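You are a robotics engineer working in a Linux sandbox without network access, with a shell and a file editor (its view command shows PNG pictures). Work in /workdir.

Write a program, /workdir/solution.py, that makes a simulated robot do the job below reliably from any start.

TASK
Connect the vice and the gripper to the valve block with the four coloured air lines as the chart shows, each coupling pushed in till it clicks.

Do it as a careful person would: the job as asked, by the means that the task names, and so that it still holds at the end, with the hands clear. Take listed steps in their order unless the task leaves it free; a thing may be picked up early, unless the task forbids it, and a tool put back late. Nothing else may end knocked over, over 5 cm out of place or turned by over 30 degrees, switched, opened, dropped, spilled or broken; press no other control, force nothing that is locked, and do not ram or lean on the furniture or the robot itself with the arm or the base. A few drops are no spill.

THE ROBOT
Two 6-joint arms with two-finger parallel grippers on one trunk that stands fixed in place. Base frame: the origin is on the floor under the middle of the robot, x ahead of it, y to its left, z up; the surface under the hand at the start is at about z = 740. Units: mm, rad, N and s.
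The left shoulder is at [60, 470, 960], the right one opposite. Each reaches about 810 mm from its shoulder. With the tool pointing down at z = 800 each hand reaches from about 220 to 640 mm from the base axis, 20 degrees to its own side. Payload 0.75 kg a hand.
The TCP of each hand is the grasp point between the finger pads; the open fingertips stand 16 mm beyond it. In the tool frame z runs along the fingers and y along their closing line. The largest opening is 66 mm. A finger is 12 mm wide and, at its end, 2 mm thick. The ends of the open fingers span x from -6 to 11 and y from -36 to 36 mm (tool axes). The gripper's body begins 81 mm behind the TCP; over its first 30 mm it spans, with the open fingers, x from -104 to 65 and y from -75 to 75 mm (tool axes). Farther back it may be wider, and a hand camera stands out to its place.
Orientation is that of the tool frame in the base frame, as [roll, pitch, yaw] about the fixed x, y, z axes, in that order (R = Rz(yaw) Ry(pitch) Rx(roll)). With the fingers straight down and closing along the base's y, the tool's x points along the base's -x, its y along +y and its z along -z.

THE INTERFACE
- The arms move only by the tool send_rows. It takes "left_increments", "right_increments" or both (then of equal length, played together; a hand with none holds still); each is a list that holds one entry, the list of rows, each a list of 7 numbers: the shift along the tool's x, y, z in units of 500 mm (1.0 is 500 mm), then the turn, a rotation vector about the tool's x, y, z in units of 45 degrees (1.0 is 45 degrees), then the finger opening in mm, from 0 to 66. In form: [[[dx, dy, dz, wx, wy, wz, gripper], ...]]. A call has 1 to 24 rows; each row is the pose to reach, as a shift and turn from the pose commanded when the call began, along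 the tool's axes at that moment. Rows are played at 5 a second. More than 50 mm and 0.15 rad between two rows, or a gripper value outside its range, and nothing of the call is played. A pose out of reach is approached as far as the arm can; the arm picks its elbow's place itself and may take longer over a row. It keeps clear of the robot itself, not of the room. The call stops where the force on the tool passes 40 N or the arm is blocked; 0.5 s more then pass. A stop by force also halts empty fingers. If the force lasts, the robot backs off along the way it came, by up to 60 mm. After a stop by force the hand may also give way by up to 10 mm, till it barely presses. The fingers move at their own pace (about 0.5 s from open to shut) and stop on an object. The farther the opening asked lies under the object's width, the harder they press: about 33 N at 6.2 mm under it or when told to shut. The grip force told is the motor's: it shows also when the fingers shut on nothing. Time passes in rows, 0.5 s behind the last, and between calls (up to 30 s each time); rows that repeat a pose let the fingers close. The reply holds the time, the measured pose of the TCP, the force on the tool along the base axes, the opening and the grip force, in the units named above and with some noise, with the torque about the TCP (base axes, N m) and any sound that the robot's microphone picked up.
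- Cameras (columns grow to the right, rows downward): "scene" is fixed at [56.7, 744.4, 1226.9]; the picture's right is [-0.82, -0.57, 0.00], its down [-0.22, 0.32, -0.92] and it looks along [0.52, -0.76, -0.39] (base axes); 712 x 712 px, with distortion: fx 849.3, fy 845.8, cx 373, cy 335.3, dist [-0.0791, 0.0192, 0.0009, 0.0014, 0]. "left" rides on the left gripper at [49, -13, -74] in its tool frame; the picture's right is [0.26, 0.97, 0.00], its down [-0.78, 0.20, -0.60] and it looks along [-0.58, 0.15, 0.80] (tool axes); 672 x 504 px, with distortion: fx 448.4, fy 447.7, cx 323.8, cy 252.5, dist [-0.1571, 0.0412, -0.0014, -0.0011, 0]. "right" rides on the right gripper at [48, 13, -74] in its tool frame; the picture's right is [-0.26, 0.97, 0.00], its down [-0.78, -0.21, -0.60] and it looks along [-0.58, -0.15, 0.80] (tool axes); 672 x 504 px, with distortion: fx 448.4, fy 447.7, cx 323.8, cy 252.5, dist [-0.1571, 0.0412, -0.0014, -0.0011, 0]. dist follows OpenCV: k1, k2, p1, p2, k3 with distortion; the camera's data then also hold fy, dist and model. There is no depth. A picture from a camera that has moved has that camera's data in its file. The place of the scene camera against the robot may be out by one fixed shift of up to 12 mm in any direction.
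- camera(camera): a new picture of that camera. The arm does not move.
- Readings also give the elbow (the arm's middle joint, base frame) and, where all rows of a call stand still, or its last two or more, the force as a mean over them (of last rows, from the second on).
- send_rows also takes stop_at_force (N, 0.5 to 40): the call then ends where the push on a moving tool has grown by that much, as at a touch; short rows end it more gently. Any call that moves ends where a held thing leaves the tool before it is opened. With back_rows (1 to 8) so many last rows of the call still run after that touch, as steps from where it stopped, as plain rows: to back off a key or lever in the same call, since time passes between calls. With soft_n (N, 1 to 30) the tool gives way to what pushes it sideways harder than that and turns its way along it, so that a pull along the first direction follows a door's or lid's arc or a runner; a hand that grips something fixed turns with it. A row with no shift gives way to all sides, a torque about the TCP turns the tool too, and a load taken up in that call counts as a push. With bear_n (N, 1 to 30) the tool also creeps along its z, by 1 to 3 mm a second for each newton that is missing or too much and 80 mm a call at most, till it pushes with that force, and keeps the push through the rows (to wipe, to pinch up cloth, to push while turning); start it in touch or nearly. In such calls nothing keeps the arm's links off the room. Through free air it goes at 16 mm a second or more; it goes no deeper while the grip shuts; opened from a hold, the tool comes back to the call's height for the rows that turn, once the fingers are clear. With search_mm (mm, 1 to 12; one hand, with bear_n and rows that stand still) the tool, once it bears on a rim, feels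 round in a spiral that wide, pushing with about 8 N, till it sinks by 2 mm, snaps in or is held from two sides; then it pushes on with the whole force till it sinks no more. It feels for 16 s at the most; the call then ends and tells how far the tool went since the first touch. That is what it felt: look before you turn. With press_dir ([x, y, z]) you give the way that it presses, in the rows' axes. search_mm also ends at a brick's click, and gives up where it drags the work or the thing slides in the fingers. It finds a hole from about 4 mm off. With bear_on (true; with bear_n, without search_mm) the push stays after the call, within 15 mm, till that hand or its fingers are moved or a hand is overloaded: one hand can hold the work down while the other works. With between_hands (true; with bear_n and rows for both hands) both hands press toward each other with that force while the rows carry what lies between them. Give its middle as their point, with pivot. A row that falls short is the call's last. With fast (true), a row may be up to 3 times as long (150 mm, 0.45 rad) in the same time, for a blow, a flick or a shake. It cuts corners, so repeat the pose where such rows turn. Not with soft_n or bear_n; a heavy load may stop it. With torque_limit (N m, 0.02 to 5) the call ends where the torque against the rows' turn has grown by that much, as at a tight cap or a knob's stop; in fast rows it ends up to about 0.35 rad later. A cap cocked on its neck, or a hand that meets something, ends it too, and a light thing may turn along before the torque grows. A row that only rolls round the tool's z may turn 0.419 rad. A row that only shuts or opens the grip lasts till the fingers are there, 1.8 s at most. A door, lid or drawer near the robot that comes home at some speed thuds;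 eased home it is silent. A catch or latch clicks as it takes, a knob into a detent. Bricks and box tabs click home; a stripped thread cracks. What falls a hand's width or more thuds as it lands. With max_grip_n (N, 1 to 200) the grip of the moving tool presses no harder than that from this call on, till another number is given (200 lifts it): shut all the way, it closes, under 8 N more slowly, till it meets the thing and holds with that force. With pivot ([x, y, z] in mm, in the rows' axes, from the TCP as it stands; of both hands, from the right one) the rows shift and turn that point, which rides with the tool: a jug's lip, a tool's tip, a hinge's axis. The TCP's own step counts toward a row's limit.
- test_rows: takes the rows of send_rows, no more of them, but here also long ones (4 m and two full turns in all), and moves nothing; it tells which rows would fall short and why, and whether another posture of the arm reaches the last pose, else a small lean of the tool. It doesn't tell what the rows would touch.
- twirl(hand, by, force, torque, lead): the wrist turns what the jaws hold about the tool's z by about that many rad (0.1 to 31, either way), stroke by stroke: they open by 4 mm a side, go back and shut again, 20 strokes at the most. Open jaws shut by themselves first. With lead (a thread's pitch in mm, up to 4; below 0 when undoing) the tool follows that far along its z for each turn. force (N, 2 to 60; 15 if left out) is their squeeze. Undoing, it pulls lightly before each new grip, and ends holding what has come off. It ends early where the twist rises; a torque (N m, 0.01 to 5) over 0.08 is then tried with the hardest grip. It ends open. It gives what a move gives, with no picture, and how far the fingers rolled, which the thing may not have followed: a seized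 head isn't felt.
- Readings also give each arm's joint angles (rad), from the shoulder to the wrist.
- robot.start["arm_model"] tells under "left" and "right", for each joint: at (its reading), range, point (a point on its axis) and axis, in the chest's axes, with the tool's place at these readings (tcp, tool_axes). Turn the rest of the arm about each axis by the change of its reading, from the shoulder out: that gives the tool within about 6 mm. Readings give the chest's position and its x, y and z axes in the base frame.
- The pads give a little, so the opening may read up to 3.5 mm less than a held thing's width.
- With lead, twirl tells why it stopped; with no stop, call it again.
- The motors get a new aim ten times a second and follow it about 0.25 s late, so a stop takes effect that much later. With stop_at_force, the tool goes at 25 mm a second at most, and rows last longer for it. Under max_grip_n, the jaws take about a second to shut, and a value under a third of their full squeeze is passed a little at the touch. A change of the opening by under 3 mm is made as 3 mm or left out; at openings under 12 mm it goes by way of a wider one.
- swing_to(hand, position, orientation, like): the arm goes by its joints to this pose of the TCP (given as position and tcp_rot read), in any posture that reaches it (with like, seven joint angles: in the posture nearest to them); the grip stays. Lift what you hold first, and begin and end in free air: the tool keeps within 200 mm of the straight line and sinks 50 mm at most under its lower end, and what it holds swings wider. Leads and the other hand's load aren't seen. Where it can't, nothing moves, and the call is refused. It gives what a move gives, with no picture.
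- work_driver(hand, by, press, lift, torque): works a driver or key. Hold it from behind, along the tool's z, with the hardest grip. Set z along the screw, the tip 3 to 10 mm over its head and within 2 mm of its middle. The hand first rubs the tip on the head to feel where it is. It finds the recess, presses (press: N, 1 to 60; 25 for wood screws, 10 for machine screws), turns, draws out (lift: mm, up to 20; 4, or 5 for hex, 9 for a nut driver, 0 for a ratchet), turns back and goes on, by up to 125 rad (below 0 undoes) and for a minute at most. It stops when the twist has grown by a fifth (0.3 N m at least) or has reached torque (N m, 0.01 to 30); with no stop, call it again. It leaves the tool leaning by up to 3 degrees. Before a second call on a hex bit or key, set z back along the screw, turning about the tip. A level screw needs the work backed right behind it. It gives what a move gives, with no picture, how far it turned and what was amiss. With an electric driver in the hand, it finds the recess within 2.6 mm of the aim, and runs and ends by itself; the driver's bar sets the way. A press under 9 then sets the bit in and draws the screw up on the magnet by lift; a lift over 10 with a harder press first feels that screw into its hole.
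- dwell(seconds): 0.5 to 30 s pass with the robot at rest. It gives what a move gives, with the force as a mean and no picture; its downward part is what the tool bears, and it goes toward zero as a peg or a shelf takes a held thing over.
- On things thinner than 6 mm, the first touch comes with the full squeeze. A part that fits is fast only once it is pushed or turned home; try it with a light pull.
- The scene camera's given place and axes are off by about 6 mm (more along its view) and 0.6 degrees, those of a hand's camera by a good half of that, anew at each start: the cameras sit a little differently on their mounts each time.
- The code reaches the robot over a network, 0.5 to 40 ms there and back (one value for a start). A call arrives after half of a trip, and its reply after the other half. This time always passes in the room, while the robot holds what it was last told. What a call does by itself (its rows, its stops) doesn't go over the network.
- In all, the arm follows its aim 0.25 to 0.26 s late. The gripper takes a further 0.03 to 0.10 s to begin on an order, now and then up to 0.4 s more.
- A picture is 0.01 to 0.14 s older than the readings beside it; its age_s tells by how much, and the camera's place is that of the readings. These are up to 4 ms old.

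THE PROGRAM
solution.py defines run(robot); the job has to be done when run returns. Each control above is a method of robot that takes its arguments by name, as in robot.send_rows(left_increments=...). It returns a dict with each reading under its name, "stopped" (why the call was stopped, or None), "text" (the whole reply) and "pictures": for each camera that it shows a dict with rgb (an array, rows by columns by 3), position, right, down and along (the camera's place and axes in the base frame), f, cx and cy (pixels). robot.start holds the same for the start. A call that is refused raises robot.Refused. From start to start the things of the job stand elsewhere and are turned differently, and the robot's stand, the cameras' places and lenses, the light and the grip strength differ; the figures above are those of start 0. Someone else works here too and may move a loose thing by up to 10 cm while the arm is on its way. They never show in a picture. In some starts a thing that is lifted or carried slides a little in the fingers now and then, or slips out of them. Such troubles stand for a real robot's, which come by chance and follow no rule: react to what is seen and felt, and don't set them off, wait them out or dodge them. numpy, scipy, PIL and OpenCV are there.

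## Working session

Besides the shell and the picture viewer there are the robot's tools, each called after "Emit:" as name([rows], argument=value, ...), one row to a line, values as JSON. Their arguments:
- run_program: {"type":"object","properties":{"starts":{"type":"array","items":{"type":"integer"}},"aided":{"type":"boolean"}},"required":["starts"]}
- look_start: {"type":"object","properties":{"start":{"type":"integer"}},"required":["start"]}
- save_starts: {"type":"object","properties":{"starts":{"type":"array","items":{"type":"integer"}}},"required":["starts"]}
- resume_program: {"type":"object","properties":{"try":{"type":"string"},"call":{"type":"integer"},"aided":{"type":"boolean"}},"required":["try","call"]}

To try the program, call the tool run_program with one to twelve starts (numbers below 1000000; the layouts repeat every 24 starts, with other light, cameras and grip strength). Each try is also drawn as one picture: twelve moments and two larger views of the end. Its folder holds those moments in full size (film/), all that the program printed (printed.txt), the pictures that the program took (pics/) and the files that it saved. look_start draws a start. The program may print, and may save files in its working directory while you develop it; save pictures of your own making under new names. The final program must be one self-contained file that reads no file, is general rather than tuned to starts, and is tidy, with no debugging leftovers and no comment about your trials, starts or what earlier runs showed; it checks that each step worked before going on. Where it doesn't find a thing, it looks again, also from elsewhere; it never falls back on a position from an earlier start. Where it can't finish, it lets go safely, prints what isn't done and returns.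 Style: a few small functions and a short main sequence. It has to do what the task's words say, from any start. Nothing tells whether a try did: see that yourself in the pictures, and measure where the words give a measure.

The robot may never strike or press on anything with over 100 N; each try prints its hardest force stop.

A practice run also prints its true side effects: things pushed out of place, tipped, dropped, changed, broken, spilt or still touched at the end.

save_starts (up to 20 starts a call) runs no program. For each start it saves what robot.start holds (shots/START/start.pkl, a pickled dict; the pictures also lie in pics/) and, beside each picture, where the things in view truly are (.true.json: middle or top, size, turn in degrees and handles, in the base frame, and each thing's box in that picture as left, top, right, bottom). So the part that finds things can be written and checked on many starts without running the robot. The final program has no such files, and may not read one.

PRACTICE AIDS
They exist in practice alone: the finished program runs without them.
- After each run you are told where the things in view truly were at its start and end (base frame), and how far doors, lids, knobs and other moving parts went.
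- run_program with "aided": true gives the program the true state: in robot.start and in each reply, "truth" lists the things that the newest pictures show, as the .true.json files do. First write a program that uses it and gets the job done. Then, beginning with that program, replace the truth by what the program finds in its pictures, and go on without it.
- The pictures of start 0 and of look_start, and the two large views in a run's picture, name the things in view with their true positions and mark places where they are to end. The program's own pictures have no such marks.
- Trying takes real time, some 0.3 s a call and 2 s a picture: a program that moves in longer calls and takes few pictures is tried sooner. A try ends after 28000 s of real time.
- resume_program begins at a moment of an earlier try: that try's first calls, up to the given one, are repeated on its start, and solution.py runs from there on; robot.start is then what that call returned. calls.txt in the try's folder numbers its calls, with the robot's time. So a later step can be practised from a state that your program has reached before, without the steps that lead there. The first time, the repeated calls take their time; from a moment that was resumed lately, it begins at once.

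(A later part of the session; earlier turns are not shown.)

```bash
cd /workdir; cat dev/p1_vision.py
```

```text
"""Connects the vice and the gripper to the valve block with four air lines, as the chart shows."""
from itertools import product

import cv2
import numpy as np
from scipy import ndimage
from scipy.optimize import least_squares
from scipy.spatial.transform import Rotation

UP = np.array([0.0, 0.0, 1.0])
BENCH_Z = 740.0
COLOURS = ("red", "yellow", "green", "blue")
HUES = {"red": 2, "yellow": 43, "green": 140, "blue": 220}
CHROMA = {"red": (1, -1, 0), "yellow": (0.25, 0.75, -1), "green": (-0.8, 1, -0.2), "blue": (-0.5, -0.5, 1)}

# The blocks are bolted down in one row. Row frame: x into the ports, y to the left, z up.
PORTS = ["vice OPEN", "vice CLOSE", "valve A", "valve B", "valve C", "valve D", "gripper OPEN", "gripper CLOSE"]
PORT_Y = np.array([225.0, 177.0, 60.0, 20.0, -20.0, -60.0, -177.0, -225.0])
PORT_BLOCK = [name.split()[0] for name in PORTS]
PORT_Z = BENCH_Z + 43.0
RING_RADIUS, RING_HOLE = 10.1, 6.05

# Coupling frame: origin in its middle, x toward the nipple's tip.
TIP, HEX_FRONT, HEX_BACK, TAIL = 25.0, 12.2, -16.0, -25.0
LYING_Z = BENCH_Z + 7.5


def lathe(profile, sides):
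    """Corner points of a solid around the x axis with the given (x, radius) profile."""
    angles = np.arange(sides) * 2 * np.pi / sides
    return np.array([[x, r * np.cos(a), r * np.sin(a)] for x, r in profile for a in angles])


NIPPLE = lathe([(HEX_FRONT, 3.9), (TIP - 1.9, 3.9), (TIP - 0.95, 3.65), (TIP - 0.25, 2.95), (TIP, 2.0)], 16)
HEXAGON = lathe([(HEX_BACK, 8.66), (HEX_FRONT, 8.66)], 6)
FERRULE = lathe([(TAIL, 4.45), (HEX_BACK, 6.3)], 16)
STUB = lathe([(TAIL - 8, 2.9), (TAIL, 2.9)], 16)


# ---------------------------------------------------------------- geometry

def unit(v):
    return v / np.linalg.norm(v, axis=-1, keepdims=True)


def ramp(values, low, high):
    return np.clip((values - low) / (high - low), 0.0, 1.0)


class Pose:
    """A rigid placement. `a @ b` chains two of them, `a @ points` places points."""

    def __init__(self, pos=(0, 0, 0), rot=None):
        self.pos = np.array(pos, float)
        self.rot = np.eye(3) if rot is None else np.array(rot, float)

    @staticmethod
    def of(pos=(0, 0, 0), heading=0.0, pitch=0.0, roll=0.0):
        return Pose(pos, Rotation.from_euler("ZYX", [heading, pitch, roll], degrees=True).as_matrix())

    def __matmul__(self, other):
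        if isinstance(other, Pose):
            return Pose(self @ other.pos, self.rot @ other.rot)
        return np.asarray(other, float) @ self.rot.T + self.pos

    def inverse(self):
        return Pose(-self.pos @ self.rot, self.rot.T)

    def shifted(self, by):
        return Pose(self.pos + by, self.rot)

    def nudged(self, step):
        """Shifted (mm) and turned (rotation vector, degrees) along its own axes."""
        return self @ Pose(step[:3], Rotation.from_rotvec(step[3:], degrees=True).as_matrix())

    def twist_to(self, other):
        """The shift (mm) and turn (rad) in base axes that lead to the other pose."""
        return np.r_[other.pos - self.pos, Rotation.from_matrix(other.rot @ self.rot.T).as_rotvec()]

    @property
    def axis(self):
        return self.rot[:, 0]

    @property
    def heading(self):
        return np.degrees(np.arctan2(self.axis[1], self.axis[0]))


def refine(pose, misfit, spread):
    """The pose near the given one with the least misfit; spread tells how far off each freedom may be."""
    spread = np.array(spread, float)
    fit = least_squares(lambda x: np.r_[misfit(pose.nudged(x * spread)), x], np.zeros(6), ftol=1e-5, max_nfev=30)
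    return pose.nudged(fit.x * spread)


def forgiving(errors, scale):
    """Residuals in units of scale, in which outliers count for little."""
    return np.sign(errors) * np.sqrt(np.log1p((errors / scale) ** 2))


# ---------------------------------------------------------------- pictures

class View:
    """A hand camera's picture, freed of distortion and colour cast, with its colours told apart."""

    def __init__(self, picture):
        axes = np.array([picture["right"], picture["down"], picture["along"]], float).T
        self.camera = Pose(picture["position"], Rotation.from_matrix(axes).as_matrix())
        lens = np.array([[picture["f"], 0, picture["cx"]], [0, picture.get("fy", picture["f"]), picture["cy"]], [0, 0, 1]])
        self.lens = lens + [[0, 0, 30], [0, 0, 20], [0, 0, 0]]
        rgb = np.asarray(picture["rgb"], np.float32)
        size = (rgb.shape[1] + 60, rgb.shape[0] + 40)
        maps = cv2.initUndistortRectifyMap(lens, np.array(picture.get("dist", [0] * 5), float), None, self.lens, size, cv2.CV_32FC1)
        self.rgb = cv2.GaussianBlur(cv2.remap(rgb / self.white(rgb), *maps, cv2.INTER_LINEAR), (0, 0), 0.8)
        self.hue, self.sat, self.val = cv2.split(cv2.cvtColor(self.rgb, cv2.COLOR_RGB2HSV))
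        self.paint = {colour: self.tinted(hue) for colour, hue in HUES.items()}
        self.gold, self.mixes = self.paint["yellow"], {}

    @staticmethod
    def white(rgb):
        """The colour of the light grey things, which fill most of a picture."""
        pixels = rgb[::3, ::3].reshape(-1, 3)
        top = pixels.max(1)
        grey = pixels[(np.ptp(pixels, axis=1) < 0.3 * top) & (top > 0.5 * np.percentile(top, 95))]
        if len(grey) < 100:
            return np.full(3, 160.0, np.float32)
        return (np.median(grey / grey.mean(1, keepdims=True), 0) * np.percentile(grey.mean(1), 60)).astype(np.float32)

    def tinted(self, hue):
        off = np.abs((self.hue - hue + 180) % 360 - 180)
        return ramp(off, 24, 15) * ramp(self.sat, 0.2, 0.42) * ramp(self.sat * self.val, 0.05, 0.14)

    def painted(self, colours):
        """Where the picture shows any of these colours."""
        key = tuple(colours)
        if key not in self.mixes:
            self.mixes[key] = np.max([self.paint[colour] for colour in colours], 0)
        return self.mixes[key]

    def chroma(self, colour):
        return self.rgb @ np.array(CHROMA[colour], np.float32)

    def project(self, points):
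        seen = (self.camera.inverse() @ points) @ self.lens.T
        return seen[..., :2] / np.maximum(seen[..., 2:], 1e-3)

    def rays(self, pixels):
        pixels = np.asarray(pixels, float)
        lifted = np.concatenate([pixels, np.ones_like(pixels[..., :1])], -1)
        return unit(lifted @ np.linalg.inv(self.lens).T @ self.camera.rot.T)

    def on_plane(self, pixels, point, normal=UP):
        rays = self.rays(pixels)
        return self.camera.pos + rays * (((point - self.camera.pos) @ normal) / (rays @ normal))[..., None]

    def sample(self, layer, points):
        return read_layer(layer, self.project(points))


def read_layer(layer, pixels):
    return ndimage.map_coordinates(layer, [pixels[..., 1], pixels[..., 0]], order=1)


def find_edges(layer, pixels, normals, reach):
    """Where the layer drops most along each normal, and whether it drops enough to be an edge."""
    steps = np.arange(-reach - 2, reach + 2.1, 0.5)
    profiles = read_layer(layer, pixels[:, None] + normals[:, None] * steps[:, None])
    drops = -np.gradient(profiles, 0.5, axis=1)
    best = 4 + np.argmax((drops * np.exp(-0.5 * (steps / reach) ** 2))[:, 4:-4], axis=1)
    around = best[:, None] + np.arange(-4, 5)
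    near = np.take_along_axis(drops, around, 1)
    weights = np.maximum(near - 0.5 * near[:, 4:5], 0) + 1e-9
    offsets = (weights * steps[around]).sum(1) / weights.sum(1)
    return pixels + normals * offsets[:, None], near[:, 4] > 0.012


def fit_outline(view, pose, outline, spread, reaches):
    """Pulls a model's outline onto the picture's edges. Returns the pose and the share of outline that lies on one."""
    start = pose
    spread = np.array(spread, float)
    for reach in reaches:
        pieces = [(points, normals, *find_edges(layer, view.project(pose @ points), normals, reach))
                  for layer, points, normals in outline(pose) if len(points)]
        if not pieces:
            return pose, 0.0
        points, normals, edges, found = (np.concatenate(column) for column in zip(*pieces))
        scale = max(0.8, reach / 4)

        def errors(x):
            return ((view.project(start.nudged(x * spread) @ points) - edges) * normals).sum(1)[found]
        guess = np.zeros(6) if pose is start else guess
        guess = least_squares(lambda x: np.r_[0.5 * forgiving(errors(x), scale), x], guess, ftol=1e-5, max_nfev=25).x
        pose = start.nudged(guess * spread)
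    return pose, np.sum(np.abs(errors(guess)) < 1.5) / len(points)


# ---------------------------------------------------------------- couplings

def hull_of(view, pose, corners):
    """The corners on a convex solid's outline, their pixels and the outward normals of the sides that follow them."""
    pixels = view.project(pose @ corners)
    order = cv2.convexHull(pixels.astype(np.float32), returnPoints=False).ravel()
    sides = np.roll(pixels[order], -1, 0) - pixels[order]
    return corners[order], pixels[order], unit(sides @ [[0, -1], [1, 0]] + 1e-9)


def depth_inside(hull, pixels):
    _, corners, normals = hull
    return ((corners * normals).sum(1) - pixels @ normals.T).min(1)


def coupling_outline(view, colour, pose):
    """Points on the visible outlines of a coupling's parts, with the layer that drops there."""
    paint, brass = view.chroma(colour), view.chroma("yellow")
    parts = [(STUB, paint), (FERRULE, brass), (HEXAGON, paint), (NIPPLE, brass)]
    if (pose.inverse() @ view.camera.pos)[0] > 0:
        parts.reverse()
    hulls = [hull_of(view, pose, corners) for corners, _ in parts]
    for index, ((corners, pixels, normals), (_, layer)) in enumerate(zip(hulls, parts)):
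        lengths = np.linalg.norm(np.roll(pixels, -1, 0) - pixels, axis=1)
        along = np.interp(np.arange(0, lengths.sum(), 3.0), np.r_[0, np.cumsum(lengths)], np.arange(len(lengths) + 1))
        side, share = along.astype(int), along[:, None] % 1
        points = corners[side] * (1 - share) + np.roll(corners, -1, 0)[side] * share
        seen = points[:, 0] > TAIL - 5
        for cover in hulls[:index] + (hulls[index + 1:] if colour == "yellow" else []):
            seen &= depth_inside(cover, view.project(pose @ points)) < -1.5
        yield layer, points[seen], normals[side][seen]


def fit_coupling(view, colour, pose, spread):
    """Fits the coupling's shape to the picture, however its hexagon is rolled."""
    def outline(trial):
        return coupling_outline(view, colour, trial)
    fits = [fit_outline(view, pose @ Pose.of(roll=roll), outline, spread, (10, 6, 3, 2)) for roll in (0, 30)]
    return max(fits, key=lambda fit: fit[1])


def likeness(view, colour, centres, axes):
    """How much the picture looks like a coupling at each of many places (up to 1), by a few probe points."""
    across = unit(np.cross(view.camera.pos - centres, axes))
    frames = np.stack([axes, across, np.cross(axes, across)], 1)
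    paint, gold = view.paint[colour], view.gold
    either = np.maximum(paint, gold)
    cover = 0.55 * view.painted([other for other in COLOURS if other not in (colour, "yellow")])

    def mean(layer, probes):
        return view.sample(layer, centres[:, None] + np.array(probes, float) @ frames).mean(1)
    body = mean(np.maximum(paint, cover), [(x, y, -4) for x in (-11, -4, 3, 10) for y in (-5.5, 0, 5.5)])
    nipple = mean(np.maximum(gold, cover), [(20, -1.5, -3), (20, 1.5, -3), (23, 0, -2)])
    ferrule = mean(np.maximum(gold, cover), [(-18, -3, -4), (-18, 3, -4), (-22, 0, -4)])
    hose = mean(np.maximum(paint, cover), [(-29, 0, 0), (-33, 0, 0), (-37, 0, 0)])
    beside = mean(either, [(x, side * y, z) for x, y, z in ((-10, 11, 0), (8, 11, 0), (20, 7, -3), (-27, 7.5, 0)) for side in (-1, 1)])
    ahead = mean(either, [(30, 0, -3), (33, 0, -3)])
    return (3 * body + nipple + ferrule + hose) / 6 - 0.5 * beside - 0.15 * ahead


def level_couplings(view, colour, middle, radius):
    """The couplings of a colour that the picture shows around a point and at its height, as (pose, likeness)."""
    span = np.arange(-radius, radius, 1.5)
    grid = middle + np.stack(np.meshgrid(span, span, [0], indexing="ij"), -1)[:, :, 0]
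    spots = grid[ndimage.uniform_filter(view.sample(view.paint[colour], grid), 7) > 0.72]
    spots = spots[::1 + len(spots) // 300]
    if not len(spots):
        return []
    headings = np.arange(0, 360, 10.0)
    axes = np.array([Pose.of(heading=heading).axis for heading in headings])
    scores = likeness(view, colour, np.tile(spots, (len(axes), 1)), np.repeat(axes, len(spots), 0)).reshape(len(axes), -1)
    best, found = scores.max(0), []
    while len(found) < 4 and best.max() > 0.4:
        index = best.argmax()
        start = Pose.of(spots[index], headings[scores[:, index].argmax()])
        found.append(best_nearby(view, colour, start, np.arange(-7.5, 8, 1.5), np.arange(-2, 2.1), [0], headings=np.arange(-8, 9, 2)))
        best[np.all(np.abs(found[-1][0].inverse() @ spots) < (34, 11, 1), axis=1)] = 0
    return found


def crowding(views, points, colours=COLOURS):
    """For each point, how surely a line is there: one picture shows its paint, and none shows bare bench around it."""
    painted = np.max([view.sample(view.painted(colours), points) for view, _ in views], 0)
    bare = np.max([view.sample(layer, points) for view, layer in views], 0)
    return painted * (1 - bare)


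def with_bare(view, margin):
    """The view and where it shows neither a line nor a finger within so many pixels."""
    bare = (view.painted(COLOURS) < 0.3) & (view.val > 0.45)
    return view, ndimage.minimum_filter(bare.astype(np.float32), 2 * margin + 1)


def best_nearby(view, colour, pose, xs, ys, zs, headings=(0,), pitches=(0,)):
    """The likeliest pose among shifts and turns of the given one, and its likeness."""
    trials = np.stack(np.meshgrid(xs, ys, zs, headings, pitches), -1).reshape(-1, 5).astype(float)
    turns = Rotation.from_euler("ZY", trials[:, 3:], degrees=True).as_matrix()
    scores = likeness(view, colour, pose @ trials[:, :3], turns[:, :, 0] @ pose.rot.T)
    best = np.argmax(scores - 1e-3 * np.abs(trials).sum(1))
    return pose @ Pose(trials[best, :3], turns[best]), scores[best]


# ---------------------------------------------------------------- ports and chart

def port_of(row, index):
    return row @ Pose((0, PORT_Y[index], 0))


def ring_outline(view, pose, offsets, hidden=()):
    """Points on both edges of the gold rings that lie at these offsets along a pose's y."""
    layer = view.chroma("yellow")
    for radius, outward in ((RING_RADIUS, 1), (RING_HOLE, -1)):
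        circle = lathe([(0, radius)], int(radius * 6))
        for offset in offsets:
            points = circle + (0, offset, 0)
            pixels = view.project(pose @ points)
            normals = unit((np.roll(pixels, -1, 0) - np.roll(pixels, 1, 0)) @ [[0, -1], [1, 0]])
            normals *= outward * np.sign(((pixels - pixels.mean(0)) * normals).sum())
            seen = np.ones(len(points), bool)
            for hull in hidden:
                seen &= depth_inside(hull, pixels) < -3
            yield layer, points[seen], normals[seen]


def whole_rings(view):
    """The gold rings that are seen in full, as (place, block that the face around them looks like)."""
    contours, tree = cv2.findContours((view.gold > 0.6).astype(np.uint8), cv2.RETR_CCOMP, cv2.CHAIN_APPROX_NONE)
    rings = []
    for contour, links in zip(contours, tree[0] if contours else []):
        if links[3] >= 0 or links[2] < 0 or len(contour) < 25:
            continue
        centre, widths, _ = cv2.fitEllipse(contour)
        if abs(cv2.contourArea(contour) / (np.pi * widths[0] * widths[1] / 4) - 1) > 0.06:
            continue
        ray = view.rays(centre)
        spread = np.percentile(np.arccos(np.minimum(view.rays(contour[:, 0]) @ ray, 1)), 92)
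        around = centre + (contour[:, 0] - centre) * 1.35
        red, _, blue = (np.median(read_layer(view.rgb[..., k], around)) for k in range(3))
        block = "valve" if red > 0.55 else "vice" if blue > 1.25 * red else "gripper"
        rings.append((view.camera.pos + ray * RING_RADIUS / np.tan(spread), block))
    return [ring for ring in rings if abs(ring[0][2] - PORT_Z) < 45]


def find_row(view, guess, doubt):
    """The pose of the row of ports as this picture shows it and the middle of the seen ports' offsets, or None."""
    rings = whole_rings(view)
    if len(rings) < 2:
        return None
    places = guess.inverse() @ np.array([place for place, _ in rings])
    options = {}
    for shift in (places[:, 1, None] - PORT_Y).ravel():
        gaps = np.abs(places[:, 1, None] - shift - PORT_Y)
        pairs = tuple((ring, port) for ring, port in enumerate(gaps.argmin(1)) if gaps[ring, port] < 13)
        fitting = sum(1 if rings[ring][1] == PORT_BLOCK[port] else 0.2 for ring, port in pairs)
        options[pairs] = fitting - 0.5 * (shift / doubt) ** 2
    pairs, *others = sorted(options, key=options.get, reverse=True)
    rivals = [other for other in others if not set(other) & set(pairs)]
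    if len(pairs) < 2 or (rivals and options[pairs] - options[rivals[0]] < 0.5):
        return None
    seen = np.array([rings[ring][0] for ring, _ in pairs])
    offsets = PORT_Y[[port for _, port in pairs]]
    middle, offsets = offsets.mean(), offsets - offsets.mean()

    def misfit(pose):
        points = pose @ np.outer(offsets, (0, 1, 0))
        return np.r_[(view.project(points) - view.project(seen)).ravel(), (points - seen).ravel() / 8]
    pose = refine(Pose(seen.mean(0), guess.rot), misfit, (20, 20, 20, 4, 4, 4))
    pose, share = fit_outline(view, pose, lambda trial: ring_outline(view, trial, offsets), (20, 20, 20, 4, 4, 4), (4, 2, 2))
    return (pose, middle) if share > 0.7 else None


def read_chart(view, row):
    """The two ports that the chart gives to each colour, or None. Its eight dots stand in the order of the ports."""
    dots = []
    for colour in COLOURS:
        thickness = ndimage.distance_transform_edt(view.paint[colour] > 0.5)
        smooth = ndimage.gaussian_filter(thickness, 1)
        peaks = np.argwhere((smooth == ndimage.maximum_filter(smooth, 13)) & (thickness > 2))
        found = []
        for v, u in peaks:
            place = row.inverse() @ view.on_plane((u, v), row @ (250, 0, 0), row.axis)
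            around = (u, v) + lathe([(0, 2 * thickness[v, u] + 2)], 24)[:, 1:]
            on_card = np.mean((read_layer(view.val, around) > 0.6) & (read_layer(view.sat, around) < 0.25)) > 0.55
            if on_card and abs(place[1]) < 400 and 50 < place[2] < 250:
                found.append((smooth[v, u], place[1], place[2], colour))
        dots += sorted(found, reverse=True)[:2]
    if len(dots) < 8:
        return None
    dots.sort(key=lambda dot: -dot[1])
    _, ys, zs, colours = zip(*dots)
    in_line = np.abs(np.polyval(np.polyfit(ys, zs, 1), ys) - zs).max() < 5
    if not in_line or set(colours[2:6]) != set(COLOURS):
        return None
    return {colour: [port for port in range(8) if colours[port] == colour] for colour in COLOURS}
```

```bash
cd /workdir; cat dev/p2_arm.py dev/p3_survey.py dev/p9_dbg.py dev/tracer.py dev/mk.sh dev/mkx.sh dev/resume.py dev/ds.py
```

```text
# ---------------------------------------------------------------- arms

JOINTS = [0, 1, 3, 4, 5, 6]
PLAY = np.array([0.0015, 0.013, 0.0065, 0.003, 0.0035, 0.0035])  # how far friction makes each joint trail its command
STIFFNESS = np.array([77.0, 260.0, 280.0, 75.0, 160.0, 8.0])  # N m per rad
FINGERS_DOWN = np.diag([-1.0, 1.0, -1.0])


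def tool_pose(pos, heading, lean, roll=0.0):
    """The tool with its camera behind it, its fingers leaning forward by lean, rolled about the heading."""
    return Pose(pos, Rotation.from_euler("ZXY", [heading, roll, -lean], degrees=True).as_matrix() @ FINGERS_DOWN)


class Arm:
    """One arm. Its poses are true ones: the motors' readings, mended by the bias that the survey finds."""

    def __init__(self, robot, side):
        self.robot, self.side = robot, side
        self.sign = 1 if side == "left" else -1
        self.model = robot.start["arm_model"][side]
        self.chest = Pose(robot.start["chest position"], np.transpose(robot.start["chest axes"]))
        self.shoulder = self.chest @ self.model["point"][1]
        self.bias, self.camera_shift = np.zeros(6), np.zeros(3)
        self.lead, self.opening, self.clicked = np.zeros(6), 66.0, False
        self.take_reading(robot.start)

    def take_reading(self, reply):
        def value(name):
            return np.array(reply[f"{self.side}_{name}"], float)
        self.read = Pose(value("position"), Rotation.from_euler("xyz", value("tcp_rot")).as_matrix())
        self.joints = self.solve(self.read, value("joint angles")[JOINTS])
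        self.width, self.stopped, self.text = float(value("width")), reply["stopped"], reply["text"]
        self.listen(reply)
        self.force, self.grasp, self.t = value("force"), value("grasp_force"), reply["t"]  #DBG

    def listen(self, reply):
        self.clicked |= "snap" in reply["text"] or "click" in reply["text"]

    @property
    def pose(self):
        return self.kinematics(self.joints + self.bias)[0]

    def look(self):
        reply = self.robot.camera(camera=self.side)
        trace("call")  #DBG
        self.listen(reply)
        view = View(reply["pictures"][self.side])
        self.mount = self.read.inverse() @ view.camera
        view.camera = self.pose @ self.mount.shifted(self.camera_shift)
        return view

    def kinematics(self, joints):
        """The tool's pose and the Jacobian at these joint angles."""
        moved, axes, points = self.chest, [], []
        for joint, angle in zip(JOINTS, joints):
            axis, point = unit(np.array(self.model["axis"][joint])), np.array(self.model["point"][joint])
            axes.append(moved.rot @ axis)
            points.append(moved @ point)
            turn = cv2.Rodrigues(axis * (angle - self.model["at"][joint]))[0]
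            moved = moved @ Pose(point - turn @ point, turn)
        tool = moved @ Pose(self.model["tcp"], Rotation.from_matrix(np.transpose(self.model["tool_axes"])).as_matrix())
        return tool, np.vstack([np.cross(axes, tool.pos - points).T, np.transpose(axes)])

    def solve(self, pose, joints):
        """The joint angles near the given ones that put the tool at this pose."""
        weights = np.array([1, 1, 1, 200, 200, 200])
        for _ in range(3):
            tool, jacobian = self.kinematics(joints)
            jacobian, gap = jacobian * weights[:, None], tool.twist_to(pose) * weights
            joints = joints + np.linalg.solve(jacobian.T @ jacobian + 25 * np.eye(6), jacobian.T @ gap)
        return joints

    def angles_of(self, pose):
        """Heading, roll and lean of a tool pose; the heading is counted the way round that the wrist can turn."""
        heading, roll, pitch = Rotation.from_matrix(pose.rot @ FINGERS_DOWN).as_euler("ZXY", degrees=True)
        outward = np.degrees(np.arctan2(*(pose @ (0, 0, -200) - self.shoulder)[1::-1]))
        return np.array([outward + (heading - outward + 180) % 360 - 180, roll, -pitch]), outward

    def stretch(self, pose):
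        """How far the wrist is from the shoulder in this pose."""
        return np.linalg.norm(pose @ (0, 0, -200) - self.shoulder)

    def reaches(self, pose, margin=0.0):
        (heading, _, _), outward = self.angles_of(pose)
        return 225 < self.stretch(pose) < 592 - margin and abs(heading - outward) < 160 - margin

    def send(self, commands, fast=False):
        """Plays joint commands as rows. Tells whether nothing stopped them."""
        way, last = [], self.joints + self.lead
        for command in commands:
            step = self.kinematics(last)[0].twist_to(self.kinematics(command)[0])
            count = 1 + int(max(np.linalg.norm(step[:3]) / 45, np.linalg.norm(step[3:]) / 0.135) / (3 if fast else 1))
            way += list(np.linspace(last, command, count + 1)[1:])
            last = command
        for part in np.array_split(way, 1 + (len(way) - 1) // 24):
            origin = self.kinematics(self.joints + self.lead)[0].inverse()
            steps = [origin @ self.kinematics(command)[0] for command in part]
            rows = [[*step.pos / 500, *Rotation.from_matrix(step.rot).as_rotvec() / (np.pi / 4), self.opening] for step in steps]
            self.take_reading(self.robot.send_rows(**{f"{self.side}_increments": [np.array(rows).tolist()]}, fast=fast))
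            trace("call")  #DBG
            self.lead = np.zeros(6) if "now the measured one" in self.text else part[-1] - self.joints
            if self.stopped:
                return False
        return True

    def move(self, *targets, pace=30.0):
        """Goes through the targets along straight lines, each joint's command leading it by its play."""
        way, end = [], np.r_[self.pose.pos, self.angles_of(self.pose)[0]]
        for target in targets:
            start, end = end, np.r_[target.pos, self.angles_of(target)[0]]
            count = 1 + int(max(np.linalg.norm((end - start)[:3]) / pace, np.abs(end - start)[3:].sum() / 6))
            way += [start + (end - start) * step / count for step in (*range(1, count), count - 0.25, count)]
        before, joints, lead, commands = self.joints, self.joints, np.clip(self.lead, -PLAY, PLAY), []
        for point in way:
            following = self.solve(tool_pose(point[:3], point[3], point[5], point[4]), joints + self.bias) - self.bias
            lead = lead + ramp(np.abs(following - joints), 0, 0.001) * (PLAY * np.sign(following - joints) - lead)
            joints = following
            commands.append(joints + lead)
        done = self.send(commands)
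        if done:
            self.lead = np.where(np.abs(self.joints - before) > 0.004, lead, np.clip(self.lead, -PLAY, PLAY))
        trace("move", self, targets[-1])  #DBG
        return done

    def grip(self, opening):
        self.opening = float(opening)
        self.send([self.joints + self.lead] * 3)

    def pressing(self, point, direction, force):
        """The command that presses on a point with a force: each soft joint is bent by its own share, so the tool keeps its line."""
        tool, jacobian = self.kinematics(self.joints + self.bias)
        wrench = force * np.r_[direction, np.cross(point - tool.pos, direction)] / 1000
        way = np.linalg.lstsq(jacobian, np.r_[direction, 0, 0, 0], rcond=1e-6)[0]
        return self.joints + PLAY * np.clip(way / 3e-4, -1, 1) * (force > 0) + jacobian.T @ wrench / STIFFNESS

    def press(self, point, direction, force):
        command = self.pressing(point, direction, force)
        self.send([*np.linspace(self.joints + self.lead, command, 3)[1:], command])
        trace("move", self, self.pose)  #DBG

    def shove(self, point, direction, force):
        """A short, firm push. It is over before the arm takes the joints' wide lag for a blockage."""
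        firm, light = (self.pressing(point, direction, level) for level in (force, 10))
        self.send([firm, firm, light], fast=True)
        trace("move", self, self.pose)  #DBG


# ---------------------------------------------------------------- survey

# Places in the row's frame from which an arm looks at the ports: back, aside, up, heading, lean, roll (left arm's signs).
STATIONS = [(140, 0, 110, 0, 10, -10), (130, 200, 100, 0, 15, 0), (90, 230, 30, -30, 25, 10), (90, 150, 30, 40, 15, 0),
            (75, 40, 25, 0, 20, -30), (90, 70, 35, -40, 15, -5)]
CHART_STATIONS = [(230, 180, 280, -26, 12), (230, 140, 250, -10, 20), (230, 140, 250, -32, 20), (200, 60, 190, -7, 70)]
SAFE_Z = BENCH_Z + 125


def calibrate(arms, sightings, row):
    """Finds the row's place and each arm's joint and camera errors that best explain all sightings of the row."""
    spread = np.r_[np.radians([1.2, 0.8, 0.8, 3, 2, 3]), 2.5, 2.5, 3]

    def misfit(x):
        place = Pose.of((*row.pos[:2] + x[:2], PORT_Z), row.heading + x[2])
        for arm, errors in zip(arms, x[3:].reshape(2, 9) * spread):
            arm.bias, arm.camera_shift = errors[:6], errors[6:]
        gaps = [x[3:], place.heading / 3]
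        for arm, joints, seen, middle in sightings:
            camera = arm.kinematics(joints + arm.bias)[0] @ arm.mount.shifted(arm.camera_shift)
            gap = (place @ Pose((0, middle, 0))).twist_to(camera @ seen)
            gaps.append(forgiving(np.r_[gap[:3] / (np.linalg.norm(seen.pos) / 130), np.degrees(gap[3:]) / (0.7, 1.5, 0.7)], 2) * 2)
        return np.hstack(gaps), place
    fit = least_squares(lambda x: misfit(x)[0], np.zeros(21), ftol=1e-4, max_nfev=25)
    trace("cal", np.round(fit.x[3:].reshape(2, 9) * spread * ([57.3] * 6 + [1] * 3), 1).tolist(), misfit(fit.x)[1], fit.cost)  #DBG
    return misfit(fit.x)[1]


def rise_to(arm, target):
    """Goes up, clear of everything, and then to the target."""
    arm.move(arm.pose.shifted(UP * max(0.0, SAFE_Z - arm.pose.pos[2])), target)


def park(arm):
    home = tool_pose((290, 380 * arm.sign, 1010), -40 * arm.sign, 0)
    if np.linalg.norm(arm.pose.pos - home.pos) > 20:
        rise_to(arm, home)


def survey(arms):
    """Looks at the ports from afar and then from near. Returns the row's pose, or None."""
    row, sightings = Pose((500, 0, PORT_Z)), []

    def sight(arm, pose, doubt):
        arm.move(pose)
        view = arm.look()
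        found = find_row(view, row, doubt)
        trace("pic", "row", view, [], [found[0] @ Pose((0, y - found[1], 0)) for y in PORT_Y] if found else [], *(found or []))  #DBG
        if found:
            sightings.append((arm, arm.joints, view.camera.inverse() @ found[0], found[1]))
        return found

    for arm in arms:
        if not any(sight(arm, tool_pose((x, y * arm.sign, 970), 0, 0), 100) for x, y in ((330, 170), (290, 120), (370, 220))):
            return None
        park(arm)
    row = calibrate(arms, sightings, row)
    for arm in arms:
        for back, aside, up, heading, lean, roll in STATIONS:
            pose = tool_pose(row @ (-back, aside * arm.sign, up), row.heading + heading * arm.sign, lean, roll * arm.sign)
            if arm.reaches(pose) and sight(arm, pose, 12):
                row = calibrate(arms, sightings, row)
        park(arm)
    return row


def read_wiring(arms, row):
    """Looks at the chart from one place after another until it can be read."""
    for back, aside, up, heading, lean in CHART_STATIONS:
        for arm in arms:
            pose = tool_pose(row @ (-back, aside * arm.sign, up), row.heading + heading * arm.sign, lean)
            if arm.reaches(pose):
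                arm.move(pose)
                view = arm.look()
                wiring = read_chart(view, row)
                trace("pic", "chart", view, [], [], wiring)  #DBG
                park(arm)
                if wiring:
                    return wiring
    return None


def trace(kind, *args):
    import sys
    sys.path.insert(0, '/workdir/dev')
    import tracer
    tracer.trace(globals(), kind, *args)
import numpy as np, cv2, os, pickle
import dbg
from scipy.spatial.transform import Rotation
np.set_printoptions(suppress=True, linewidth=200, precision=1)
N = [0]; CALLS = [0]; ORDER = []
def log(*a):
    with open('log.txt', 'a') as f: print(*a, file=f)
def fmt(p):
    return f"{p.pos.round(1)} hpr{np.round(Rotation.from_matrix(p.rot).as_euler('ZYX', degrees=True), 1)}"
def trace(G, kind, *a):
    if kind == 'call':
        CALLS[0] += 1
    elif kind == 'order':
        ORDER[:] = a[0]
    elif kind == 'state':
        job, colour, side = a
        st = dict(call=CALLS[0], row=(job.row.pos, job.row.rot), wiring=job.wiring, seated=set(job.seated), tried=[(p.pos, p.rot) for p in job.tried],
                  last=job.arms.index(job.last_arm), order=list(ORDER), colour=colour,
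                  arms=[dict(bias=x.bias, camera_shift=x.camera_shift, lead=x.lead, opening=x.opening) for x in job.arms])
        os.makedirs('state', exist_ok=True); pickle.dump(st, open(f'state/{CALLS[0]}.pkl', 'wb'))
        log('state', CALLS[0], colour)
    elif kind == 'move':
        arm, target = a; tw = target.twist_to(arm.pose)
        t = arm.t
        extra = [l for l in arm.text.split('\n') if not l.startswith(('left', 'right', 'chest', 't:', 'stops so far'))]
        log(f"    mv {arm.side[0]} t={t} {target.pos.round(0)} {arm.angles_of(target)[0].round(0)} err {tw[:3].round(1)} {np.degrees(np.linalg.norm(tw[3:])):.1f} F{arm.force} w{arm.width}", *extra)
    elif kind == 'pic':
        name, view, couplings, rings = a[:4]
        im = dbg.canvas(view)
        for p in couplings: dbg.outline(im, view, p, [G['NIPPLE'], G['HEXAGON'], G['FERRULE']])
        for p in rings: dbg.outline(im, view, p, [G['lathe']([(0, G['RING_RADIUS'])], 32)], col=(255, 0, 255))
        N[0] += 1; im = im[::-1, ::-1].copy()
        cv2.putText(im, f'{N[0]} {name}', (35, 45), 0, 0.8, (0, 255, 255), 2)
        os.makedirs('dbg', exist_ok=True); cv2.imwrite(f'dbg/{N[0]:03d}.jpg', im)
        pickle.dump(dict(call=CALLS[0], cam=(view.camera.pos, view.camera.rot), name=name, couplings=[(p.pos, p.rot) for p in couplings]), open(f'dbg/{N[0]:03d}.pkl', 'wb'))
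        log(f'  pic {N[0]} {name}', *[fmt(x) if hasattr(x, 'rot') else np.round(x, 2) if isinstance(x, (float, np.floating, np.ndarray)) else x for x in a[4:]])
    else:
        log(kind, *[fmt(x) if hasattr(x, 'rot') else np.round(x, 2) if isinstance(x, (float, np.floating, np.ndarray)) else x for x in a])
#!/bin/bash
cd /workdir && cat dev/p1_vision.py dev/p2_arm.py dev/p3_survey.py dev/p4_job.py dev/p9_dbg.py > solution.py && python3 -m py_compile solution.py && wc -l solution.py
#!/bin/bash
cd /workdir && cat dev/p1_vision.py dev/p2_arm.py dev/p3_survey.py dev/p4_job.py dev/p9_dbg.py $1 > solution.py && python3 -m py_compile solution.py && wc -l solution.py


def run(robot):
    import pickle, sys
    sys.path.insert(0, '/workdir/dev')
    import tracer
    st = pickle.load(open(open('/workdir/dev/resume.txt').read().strip(), 'rb'))
    tracer.CALLS[0] = st['call']; tracer.ORDER[:] = st['order']
    arms = [Arm(robot, "left"), Arm(robot, "right")]
    for arm, d in zip(arms, st['arms']): arm.__dict__.update(d)
    job = Job(arms, Pose(*st['row']), st['wiring'])
    job.seated, job.last_arm = st['seated'], arms[st['last']]
    order = st['order'] or make_room(job)
    trace("order", order)
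    for colour, side in order * 2:
        connect_line(job, colour, side)
    for arm in arms:
        park(arm)
    print('missing', [name for index, name in enumerate(PORTS) if index not in job.seated])
import cv2,sys,glob,numpy as np
sys.path.insert(0,'/workdir/dev'); import dbg
run,cols,scale=sys.argv[1],int(sys.argv[2]),float(sys.argv[3])
ns=[]
for a in sys.argv[4:]:
    if '-' in a: x,y=a.split('-'); ns+=range(int(x),int(y)+1)
    else: ns.append(int(a))
ims=[cv2.imread(f'/workdir/runs/{run}/dbg/{n:03d}.jpg') for n in ns]
ims=[cv2.resize(i,(int(732*scale),int(544*scale)),interpolation=cv2.INTER_AREA) for i in ims if i is not None]
cv2.imwrite('/workdir/v/a.png',dbg.grid(ims,cols))
```

```bash
cd /workdir; grep -E 'ORDER|HAUL|WORK|PLUG|put|grip|stopped|state' runs/016_start13/log.txt | cut -c1-230 | head -150
```

```text
state 35 None
ORDER ['yellow', 'green', 'red', 'blue'] {'red': array([ -96. , -142.1,  -38.5]), 'yellow': array([-121.4,  -66.8,  -38.5]), 'green': array([-198.2,  283.5,  -38.5]), 'blue': array([-56.6, 195.9, -38.5])}
HAUL 0.43 left [419.3 387.2 760.2] hpr[-110.7   17.6 -167.4] [369.4 559.9 760.2] hpr[ -95.1   17.6 -167.4]
gripped 4.6 33.0
HAUL 0.0 right [ 337.4 -232.9  758.6] hpr[ 168.6   18.  -180. ] [ 384.8 -485.9  758.6] hpr[ 172.8   18.  -180. ]
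gripped 4.9 33.0
HAUL 0.21 left [234.3 465.1 758.6] hpr[-41.4  18.  180. ] [267.7 575.8 758.6] hpr[-48.  18. 180.]
gripped 4.9 33.1
state 109 yellow
WORK left yellow [311.2  -4.5 747.5] hpr[90.  0.  0.] vice OPEN 0
grip 0.16 0.16 True [-3.4  0.  10.9] hpr[180. -10. 180.] best plug 0.16
gripped 15.2 33.4
regrip 8.0
PLUG yellow vice OPEN True
state 145 yellow
WORK left yellow [409.2  54.3 747.5] hpr[-32.   0.   0.] valve C 0
grip 0.0 0.0 True [-3.2  0.  12.7] hpr[180. -18. 180.] best plug 0.0
gripped 15.2 32.8
    mv l t=323.2 [424.  31. 797.] [ 0.  0. 15.] err [0. 0. 0.] 0.0 F[ 3.9 -7.5  2.4] w15.2 stopped in row 3 (left hand): the arm was blocked; the commanded pose is now the measured one
    mv l t=325.4 [429.  31. 796.] [-1.  0. 15.] err [0. 0. 0.] 0.0 F[-0.1  0.  -2.5] w15.2 heard: snap stopped in row 3 (left hand): the arm was blocked; the commanded pose is now the measured one
PLUG yellow valve C True
state 172 green
WORK left green [222.  343.8 747.5] hpr[-90.   0.   0.] gripper OPEN -36
grip 1.34 1.34 False [-15.6  -0.   20.4] hpr[   0.   18. -156.] best plug 1.8
gripped 6.5 32.6
put 0.8 [ 335.9 -109.4  748.5] hpr[  0.7   0.  -20. ]
state 189 green
WORK left green [238.7 143.5 747.5] hpr[-118.    0.    0.] valve A 0
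grip 0.14 0.14 True [-2.9 -0.  14.2] hpr[-180.  -25. -180.] best plug 0.14
gripped 15.2 32.9
regrip 6.8
PLUG green valve A True
state 222 green
WORK left green [329.4  19.6 747.5] hpr[-86.   0.   0.] gripper OPEN -36
grip 0.15 0.15 True [2.5 0.  8.7] hpr[180. -18. 180.] best plug 0.15
gripped 13.3 33.6
    mv l t=453.2 [ 427. -120.  794.] [ -1. -30.  21.] err [0. 0. 0.] 0.0 F[  8.2 -14.5  -0.7] w13.3 stopped in row 3 (left hand): the arm was blocked; the commanded pose is now the measured one
    mv l t=455.3 [ 427. -119.  794.] [ -3. -30.  22.] err [0. 0. 0.] 0.0 F[ 2.2 -3.  -4.5] w13.3 stopped in row 3 (left hand): the arm was blocked; the commanded pose is now the measured one
regrip 6.5
    mv l t=463.6 [ 399. -122.  786.] [ -2. -30.  21.] err [0. 0. 0.] 0.0 F[ 3.8 -8.2 -0.7] w6.5 stopped in row 4 (left hand): the arm was blocked; the commanded pose is now the measured one
    mv l t=465.7 [ 399. -121.  786.] [ -3. -29.  22.] err [0. 0. 0.] 0.0 F[ 4.1 -6.6  0.6] w6.5 stopped in row 3 (left hand): the arm was blocked; the commanded pose is now the measured one
    mv l t=467.9 [ 398. -120.  785.] [ -4. -29.  22.] err [0. 0. 0.] 0.0 F[ 2.  -3.7 -0.3] w6.5 stopped in row 3 (left hand): the arm was blocked; the commanded pose is now the measured one
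regrip 6.8
    mv l t=475.5 [ 398. -121.  787.] [ -4. -29.  22.] err [0. 0. 0.] 0.0 F[ 3.9 -6.2 -1.1] w6.8 stopped in row 4 (left hand): the arm was blocked; the commanded pose is now the measured one
    mv l t=477.7 [ 398. -119.  787.] [ -5. -28.  22.] err [0. 0. 0.] 0.0 F[ 0.8 -0.9 -0.2] w6.8 stopped in row 3 (left hand): the arm was blocked; the commanded pose is now the measured one
    mv l t=479.9 [ 398. -118.  788.] [ -5. -29.  22.] err [0. 0. 0.] 0.0 F[-1.4  1.6 -0.8] w6.8 stopped in row 3 (left hand): the arm was blocked; the commanded pose is now the measured one
PLUG green gripper OPEN False
    mv l t=484.1 [ 367. -119.  848.] [ -5. -29.  22.] err [ 25.4  14.6 -46.3] 2.1 F[ 1.5  1.  -6.5] w4.2 stopped in row 12 (left hand): the force on the tool passed its limit at 40 N (the readings are from after the stop); the com
put 0.17 [ 336.1 -129.4  748.5] hpr[ 0.7  0.  -0. ]
state 274 green
WORK left green [269.5 -40.8 747.5] hpr[-72.   0.   0.] gripper OPEN -36
grip 0.0 0.0 True [-3.2  0.  12.7] hpr[-180.  -18. -180.] best plug 0.0
gripped 15.2 32.4
    mv l t=539.7 [ 424. -119.  794.] [  0. -30.  15.] err [0. 0. 0.] 0.0 F[ 3.4 -5.6  0.1] w13.7 stopped in row 3 (left hand): the arm was blocked; the commanded pose is now the measured one
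    mv l t=541.9 [ 424. -119.  794.] [ -1. -30.  16.] err [0. 0. 0.] 0.0 F[ 3.1 -4.6 -3.8] w13.7 stopped in row 3 (left hand): the arm was blocked; the commanded pose is now the measured one
regrip 7.2
    mv l t=550.1 [ 399. -120.  789.] [ -2. -30.  16.] err [0. 0. 0.] 0.0 F[ 3.3 -6.9 -1.3] w7.2 stopped in row 4 (left hand): the arm was blocked; the commanded pose is now the measured one
    mv l t=552.2 [ 399. -119.  787.] [ -3. -30.  16.] err [0. 0. 0.] 0.0 F[ 2.2 -4.7  0.4] w7.2 stopped in row 3 (left hand): the arm was blocked; the commanded pose is now the measured one
    mv l t=554.4 [ 398. -118.  787.] [ -4. -30.  17.] err [0. 0. 0.] 0.0 F[-0.8  1.3 -0.6] w7.2 stopped in row 3 (left hand): the arm was blocked; the commanded pose is now the measured one
regrip 6.8
    mv l t=561.6 [ 401. -122.  786.] [ -3. -30.  16.] err [0. 0. 0.] 0.0 F[  7.8 -12.7  -3.3] w6.5 stopped in row 4 (left hand): the arm was blocked; the commanded pose is now the measured one
    mv l t=563.8 [ 401. -121.  785.] [ -4. -30.  16.] err [0. 0. 0.] 0.0 F[ 0.7 -1.2 -2.6] w6.5 stopped in row 3 (left hand): the arm was blocked; the commanded pose is now the measured one
    mv l t=566.0 [ 400. -120.  786.] [ -5. -30.  16.] err [0. 0. 0.] 0.0 F[ 0.2  1.4 -3.2] w6.5 stopped in row 3 (left hand): the arm was blocked; the commanded pose is now the measured one
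PLUG green gripper OPEN False
put 0.18 [ 336.1 -129.4  748.5] hpr[ 0.7  0.  -0. ]
state 330 green
WORK left green [270.8 -45.6 747.5] hpr[-66.   0.   0.] gripper OPEN -36
grip 0.15 0.15 True [ 2.5  0.  10.9] hpr[180. -18. 180.] best plug 0.15
gripped 15.2 32.6
    mv l t=625.1 [ 428. -118.  794.] [  0. -37.  16.] err [0. 0. 0.] 0.0 F[ 4.5 -7.2 -1.6] w15.2 stopped in row 3 (left hand): the arm was blocked; the commanded pose is now the measured one
    mv l t=627.2 [ 427. -117.  795.] [ -1. -37.  17.] err [0. 0. 0.] 0.0 F[ 3.4 -6.  -2.3] w15.2 stopped in row 3 (left hand): the arm was blocked; the commanded pose is now the measured one
regrip 6.1
    mv l t=635.5 [ 397. -121.  787.] [ -1. -36.  16.] err [0. 0. 0.] 0.0 F[  5.3 -10.3   0.1] w6.1 stopped in row 4 (left hand): the arm was blocked; the commanded pose is now the measured one
    mv l t=637.6 [ 397. -119.  786.] [ -3. -37.  17.] err [0. 0. 0.] 0.0 F[ 2.6 -3.  -0.2] w6.1 stopped in row 3 (left hand): the arm was blocked; the commanded pose is now the measured one
    mv l t=639.8 [ 397. -118.  786.] [ -4. -37.  18.] err [0. 0. 0.] 0.0 F[ 1.5 -2.4  0.5] w6.1 stopped in row 3 (left hand): the arm was blocked; the commanded pose is now the measured one
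regrip 6.1
    mv l t=647.0 [ 398. -121.  783.] [ -4. -37.  17.] err [0. 0. 0.] 0.0 F[ 4.4 -4.9 -2.9] w5.7 stopped in row 4 (left hand): the arm was blocked; the commanded pose is now the measured one
    mv l t=649.2 [ 397. -120.  784.] [ -5. -37.  18.] err [0. 0. 0.] 0.0 F[ 0.7 -2.4  0.3] w5.3 stopped in row 3 (left hand): the arm was blocked; the commanded pose is now the measured one
    mv l t=651.4 [ 397. -119.  784.] [ -5. -37.  18.] err [0. 0. 0.] 0.0 F[-0.1 -1.  -0.2] w5.3 stopped in row 3 (left hand): the arm was blocked; the commanded pose is now the measured one
PLUG green gripper OPEN False
put 0.18 [ 336.1 -129.4  748.5] hpr[ 0.7  0.  -0. ]
state 386 green
WORK left green [270.8 -48.5 747.5] hpr[-66.   0.   0.] gripper OPEN -36
grip 0.48 0.48 True [-6.1  0.  13.7] hpr[180. -18. 180.] best plug 0.48
gripped 15.2 33.1
    mv l t=710.9 [ 421. -120.  794.] [  1. -30.  17.] err [0. 0. 0.] 0.0 F[  6.5 -11.5   0. ] w15.2 stopped in row 3 (left hand): the arm was blocked; the commanded pose is now the measured one
    mv l t=713.0 [ 420. -119.  794.] [ -0. -30.  17.] err [0. 0. 0.] 0.0 F[  8.  -14.9  -0.3] w15.2 stopped in row 3 (left hand): the arm was blocked; the commanded pose is now the measured one
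regrip 6.8
    mv l t=721.0 [ 397. -122.  786.] [ -0. -29.  16.] err [0. 0. 0.] 0.0 F[ 6.3 -9.8 -2.7] w6.8 stopped in row 4 (left hand): the arm was blocked; the commanded pose is now the measured one
    mv l t=723.2 [ 398. -121.  788.] [ -2. -28.  17.] err [0. 0. 0.] 0.0 F[ 3.8 -6.4 -0.3] w6.5 stopped in row 3 (left hand): the arm was blocked; the commanded pose is now the measured one
    mv l t=725.4 [ 398. -120.  787.] [ -3. -28.  17.] err [0. 0. 0.] 0.0 F[0.  1.  0.4] w6.5 stopped in row 3 (left hand): the arm was blocked; the commanded pose is now the measured one
regrip 6.5
    mv l t=732.7 [ 398. -121.  787.] [ -4. -27.  17.] err [0. 0. 0.] 0.0 F[-0.2  2.7  0.4] w6.5 stopped in row 4 (left hand): the arm was blocked; the commanded pose is now the measured one
    mv l t=734.9 [ 398. -120.  787.] [ -5. -28.  18.] err [0. 0. 0.] 0.0 F[-0.5  2.   0.1] w6.1 stopped in row 3 (left hand): the arm was blocked; the commanded pose is now the measured one
    mv l t=737.1 [ 397. -119.  788.] [ -5. -28.  19.] err [0. 0. 0.] 0.0 F[-2.1  5.5  0.5] w6.1 stopped in row 3 (left hand): the arm was blocked; the commanded pose is now the measured one
PLUG green gripper OPEN False
put 0.18 [ 336.1 -129.4  748.5] hpr[ 0.7  0.  -0. ]
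state 442 green
WORK left green [305.3 -55.3 747.5] hpr[-54.   0.   0.] gripper OPEN -36
grip 0.0 0.0 True [-3.2  0.  12.7] hpr[-180.  -18. -180.] best plug 0.0
gripped 15.2 33.0
    mv l t=795.6 [ 423. -119.  795.] [ -0. -30.  14.] err [0. 0. 0.] 0.0 F[  6.5 -13.1  -2.9] w15.2 stopped in row 3 (left hand): the arm was blocked; the commanded pose is now the measured one
    mv l t=797.7 [ 425. -119.  794.] [ -1. -30.  15.] err [0. 0. 0.] 0.0 F[  8.6 -13.6  -0.9] w13.3 stopped in row 3 (left hand): the arm was blocked; the commanded pose is now the measured one
regrip 4.6
    mv l t=806.0 [ 395. -124.  788.] [ -2. -30.  15.] err [0. 0. 0.] 0.0 F[ 5.5 -9.3 -1.4] w4.6 stopped in row 4 (left hand): the arm was blocked; the commanded pose is now the measured one
    mv l t=808.1 [ 395. -122.  786.] [ -3. -30.  15.] err [0. 0. 0.] 0.0 F[ 2.6 -4.3 -0.1] w4.2 stopped in row 3 (left hand): the arm was blocked; the commanded pose is now the measured one
    mv l t=810.3 [ 395. -119.  786.] [ -4. -30.  15.] err [0. 0. 0.] 0.0 F[-2.3  4.5  0.8] w4.2 stopped in row 3 (left hand): the arm was blocked (hand on something outside); the commanded pose is now the measured one
regrip 7.6
    mv l t=817.3 [ 401. -120.  787.] [ -4. -30.  15.] err [0. 0. 0.] 0.0 F[ 4.3 -8.1  0.1] w7.2 stopped in row 4 (left hand): the arm was blocked; the commanded pose is now the measured one
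    mv l t=819.5 [ 400. -119.  787.] [ -5. -30.  15.] err [0. 0. 0.] 0.0 F[-2.8  4.7 -1.4] w7.2 stopped in row 3 (left hand): the arm was blocked; the commanded pose is now the measured one
    mv l t=821.7 [ 400. -118.  788.] [ -5. -30.  15.] err [0. 0. 0.] 0.0 F[ 0.   0.5 -2.1] w7.2 stopped in row 3 (left hand): the arm was blocked; the commanded pose is now the measured one
PLUG green gripper OPEN False
    mv l t=824.2 [ 370. -119.  848.] [ -5. -30.  15.] err [ 23.7   3.8 -53.4] 1.7 F[-7.9 13.5  2.7] w4.2 stopped in row 5 (left hand): the force on the tool passed its limit at 40 N (the readings are from after the stop); the comm
put 0.17 [ 336.1 -129.4  748.5] hpr[0.7 0.  0. ]
state 497 green
HAUL 1.35 right [253.2 -16.9 758.6] hpr[-70.1  18.  180. ] [351.6 -95.9 758.6] hpr[-36.9  18.  180. ]
gripped 4.2 33.2
state 514 green
WORK left green [345.7 -41.5 747.5] hpr[-42.   0.   0.] gripper OPEN -36
grip 0.0 0.0 True [-3.2 -0.  12.7] hpr[180. -18. 180.] best plug 0.0
gripped 13.3 32.7
    mv l t=906.0 [ 420. -118.  795.] [ -1. -30.  19.] err [0. 0. 0.] 0.0 F[  7.3 -12.2  -0.7] w13.3 stopped in row 3 (left hand): the arm was blocked; the commanded pose is now the measured one
    mv l t=908.2 [ 421. -118.  795.] [ -3. -30.  21.] err [0. 0. 0.] 0.0 F[ 2.8 -4.3 -4.3] w13.3 stopped in row 3 (left hand): the arm was blocked; the commanded pose is now the measured one
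regrip 6.1
    mv l t=916.4 [ 397. -121.  787.] [ -3. -30.  21.] err [0. 0. 0.] 0.0 F[ 4.4 -8.2  0.3] w5.7 stopped in row 4 (left hand): the arm was blocked; the commanded pose is now the measured one
    mv l t=918.5 [ 396. -119.  783.] [ -5. -30.  22.] err [0. 0. 0.] 0.0 F[ 1.8 -2.6  0.3] w5.3 stopped in row 3 (left hand): the arm was blocked; the commanded pose is now the measured one
    mv l t=920.7 [ 396. -118.  783.] [ -6. -30.  22.] err [0. 0. 0.] 0.0 F[ 2.7 -4.7 -1.1] w5.3 stopped in row 3 (left hand): the arm was blocked; the commanded pose is now the measured one
regrip 8.0
    mv l t=928.0 [ 401. -119.  785.] [ -7. -30.  22.] err [0. 0. 0.] 0.0 F[ 0.5 -0.9 -1.8] w7.6 stopped in row 4 (left hand): the arm was blocked; the commanded pose is now the measured one
    mv l t=930.1 [ 401. -118.  786.] [ -7. -30.  22.] err [0. 0. 0.] 0.0 F[ 2.9 -3.2 -1.9] w7.2 stopped in row 3 (left hand): the arm was blocked; the commanded pose is now the measured one
    mv l t=932.3 [ 400. -117.  786.] [ -7. -30.  22.] err [0. 0. 0.] 0.0 F[ 0.4 -3.1 -4.1] w7.2 stopped in row 3 (left hand): the arm was blocked; the commanded pose is now the measured one
PLUG green gripper OPEN False
    mv l t=935.9 [ 369. -118.  847.] [ -7. -30.  22.] err [ 17.8  13.6 -52.7] 2.9 F[-1.1  2.9  1.4] w2.7 stopped in row 10 (left hand): the force on the tool passed its limit at 40 N (the readings are from after the stop); the com
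put 0.16 [ 336.1 -129.4  748.5] hpr[ 0.7  0.  -0. ]
state 566 green
HAUL 1.72 left [256.5  17.8 760.2] hpr[-111.1   17.6  167.4] [348.4 295.4 760.2] hpr[154.7  17.6 167.4]
gripped 4.2 33.1
state 588 green
HAUL 1.15 left [192.2 132.2 758.6] hpr[ -1.4  18.  180. ] [351.2 340.5 758.6] hpr[-67.3  18.  180. ]
gripped 4.6 32.9
    mv l t=1055.3 [351. 340. 889.] [113.   0.  18.] err [-156.4 -170.7  -17.6] 125.2 F[ -1.8  -7.2 -11.6] w4.6 stopped in row 21 (left hand): the force on the tool passed its limit at 40 N (the readings are from after the stop); t
state 618 green
HAUL 1.9 left [197.1 114.6 758.6] hpr[ 15.4  18.  180. ] [351.4 334.6 758.6] hpr[-54.3  18.  180. ]
gripped 3.0 33.3
state 650 red
WORK right red [ 330.6 -245.5  747.5] hpr[100.   0.   0.] valve B 18
grip 0.0 0.0 True [-3.2 -0.  12.7] hpr[-180.  -18. -180.] best plug 0.0
gripped 15.2 32.9
    mv r t=1170.5 [422.  69. 795.] [ 2. 12. 17.] err [0. 0. 0.] 0.0 F[ -7.4 -14.2  -1.1] w15.2 stopped in row 3 (right hand): the arm was blocked; the commanded pose is now the measured one
    mv r t=1172.7 [422.  70. 795.] [ 1. 11. 17.] err [0. 0. 0.] 0.0 F[-11.5 -16.6  -0.6] w15.2 stopped in row 3 (right hand): the arm was blocked; the commanded pose is now the measured one
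```

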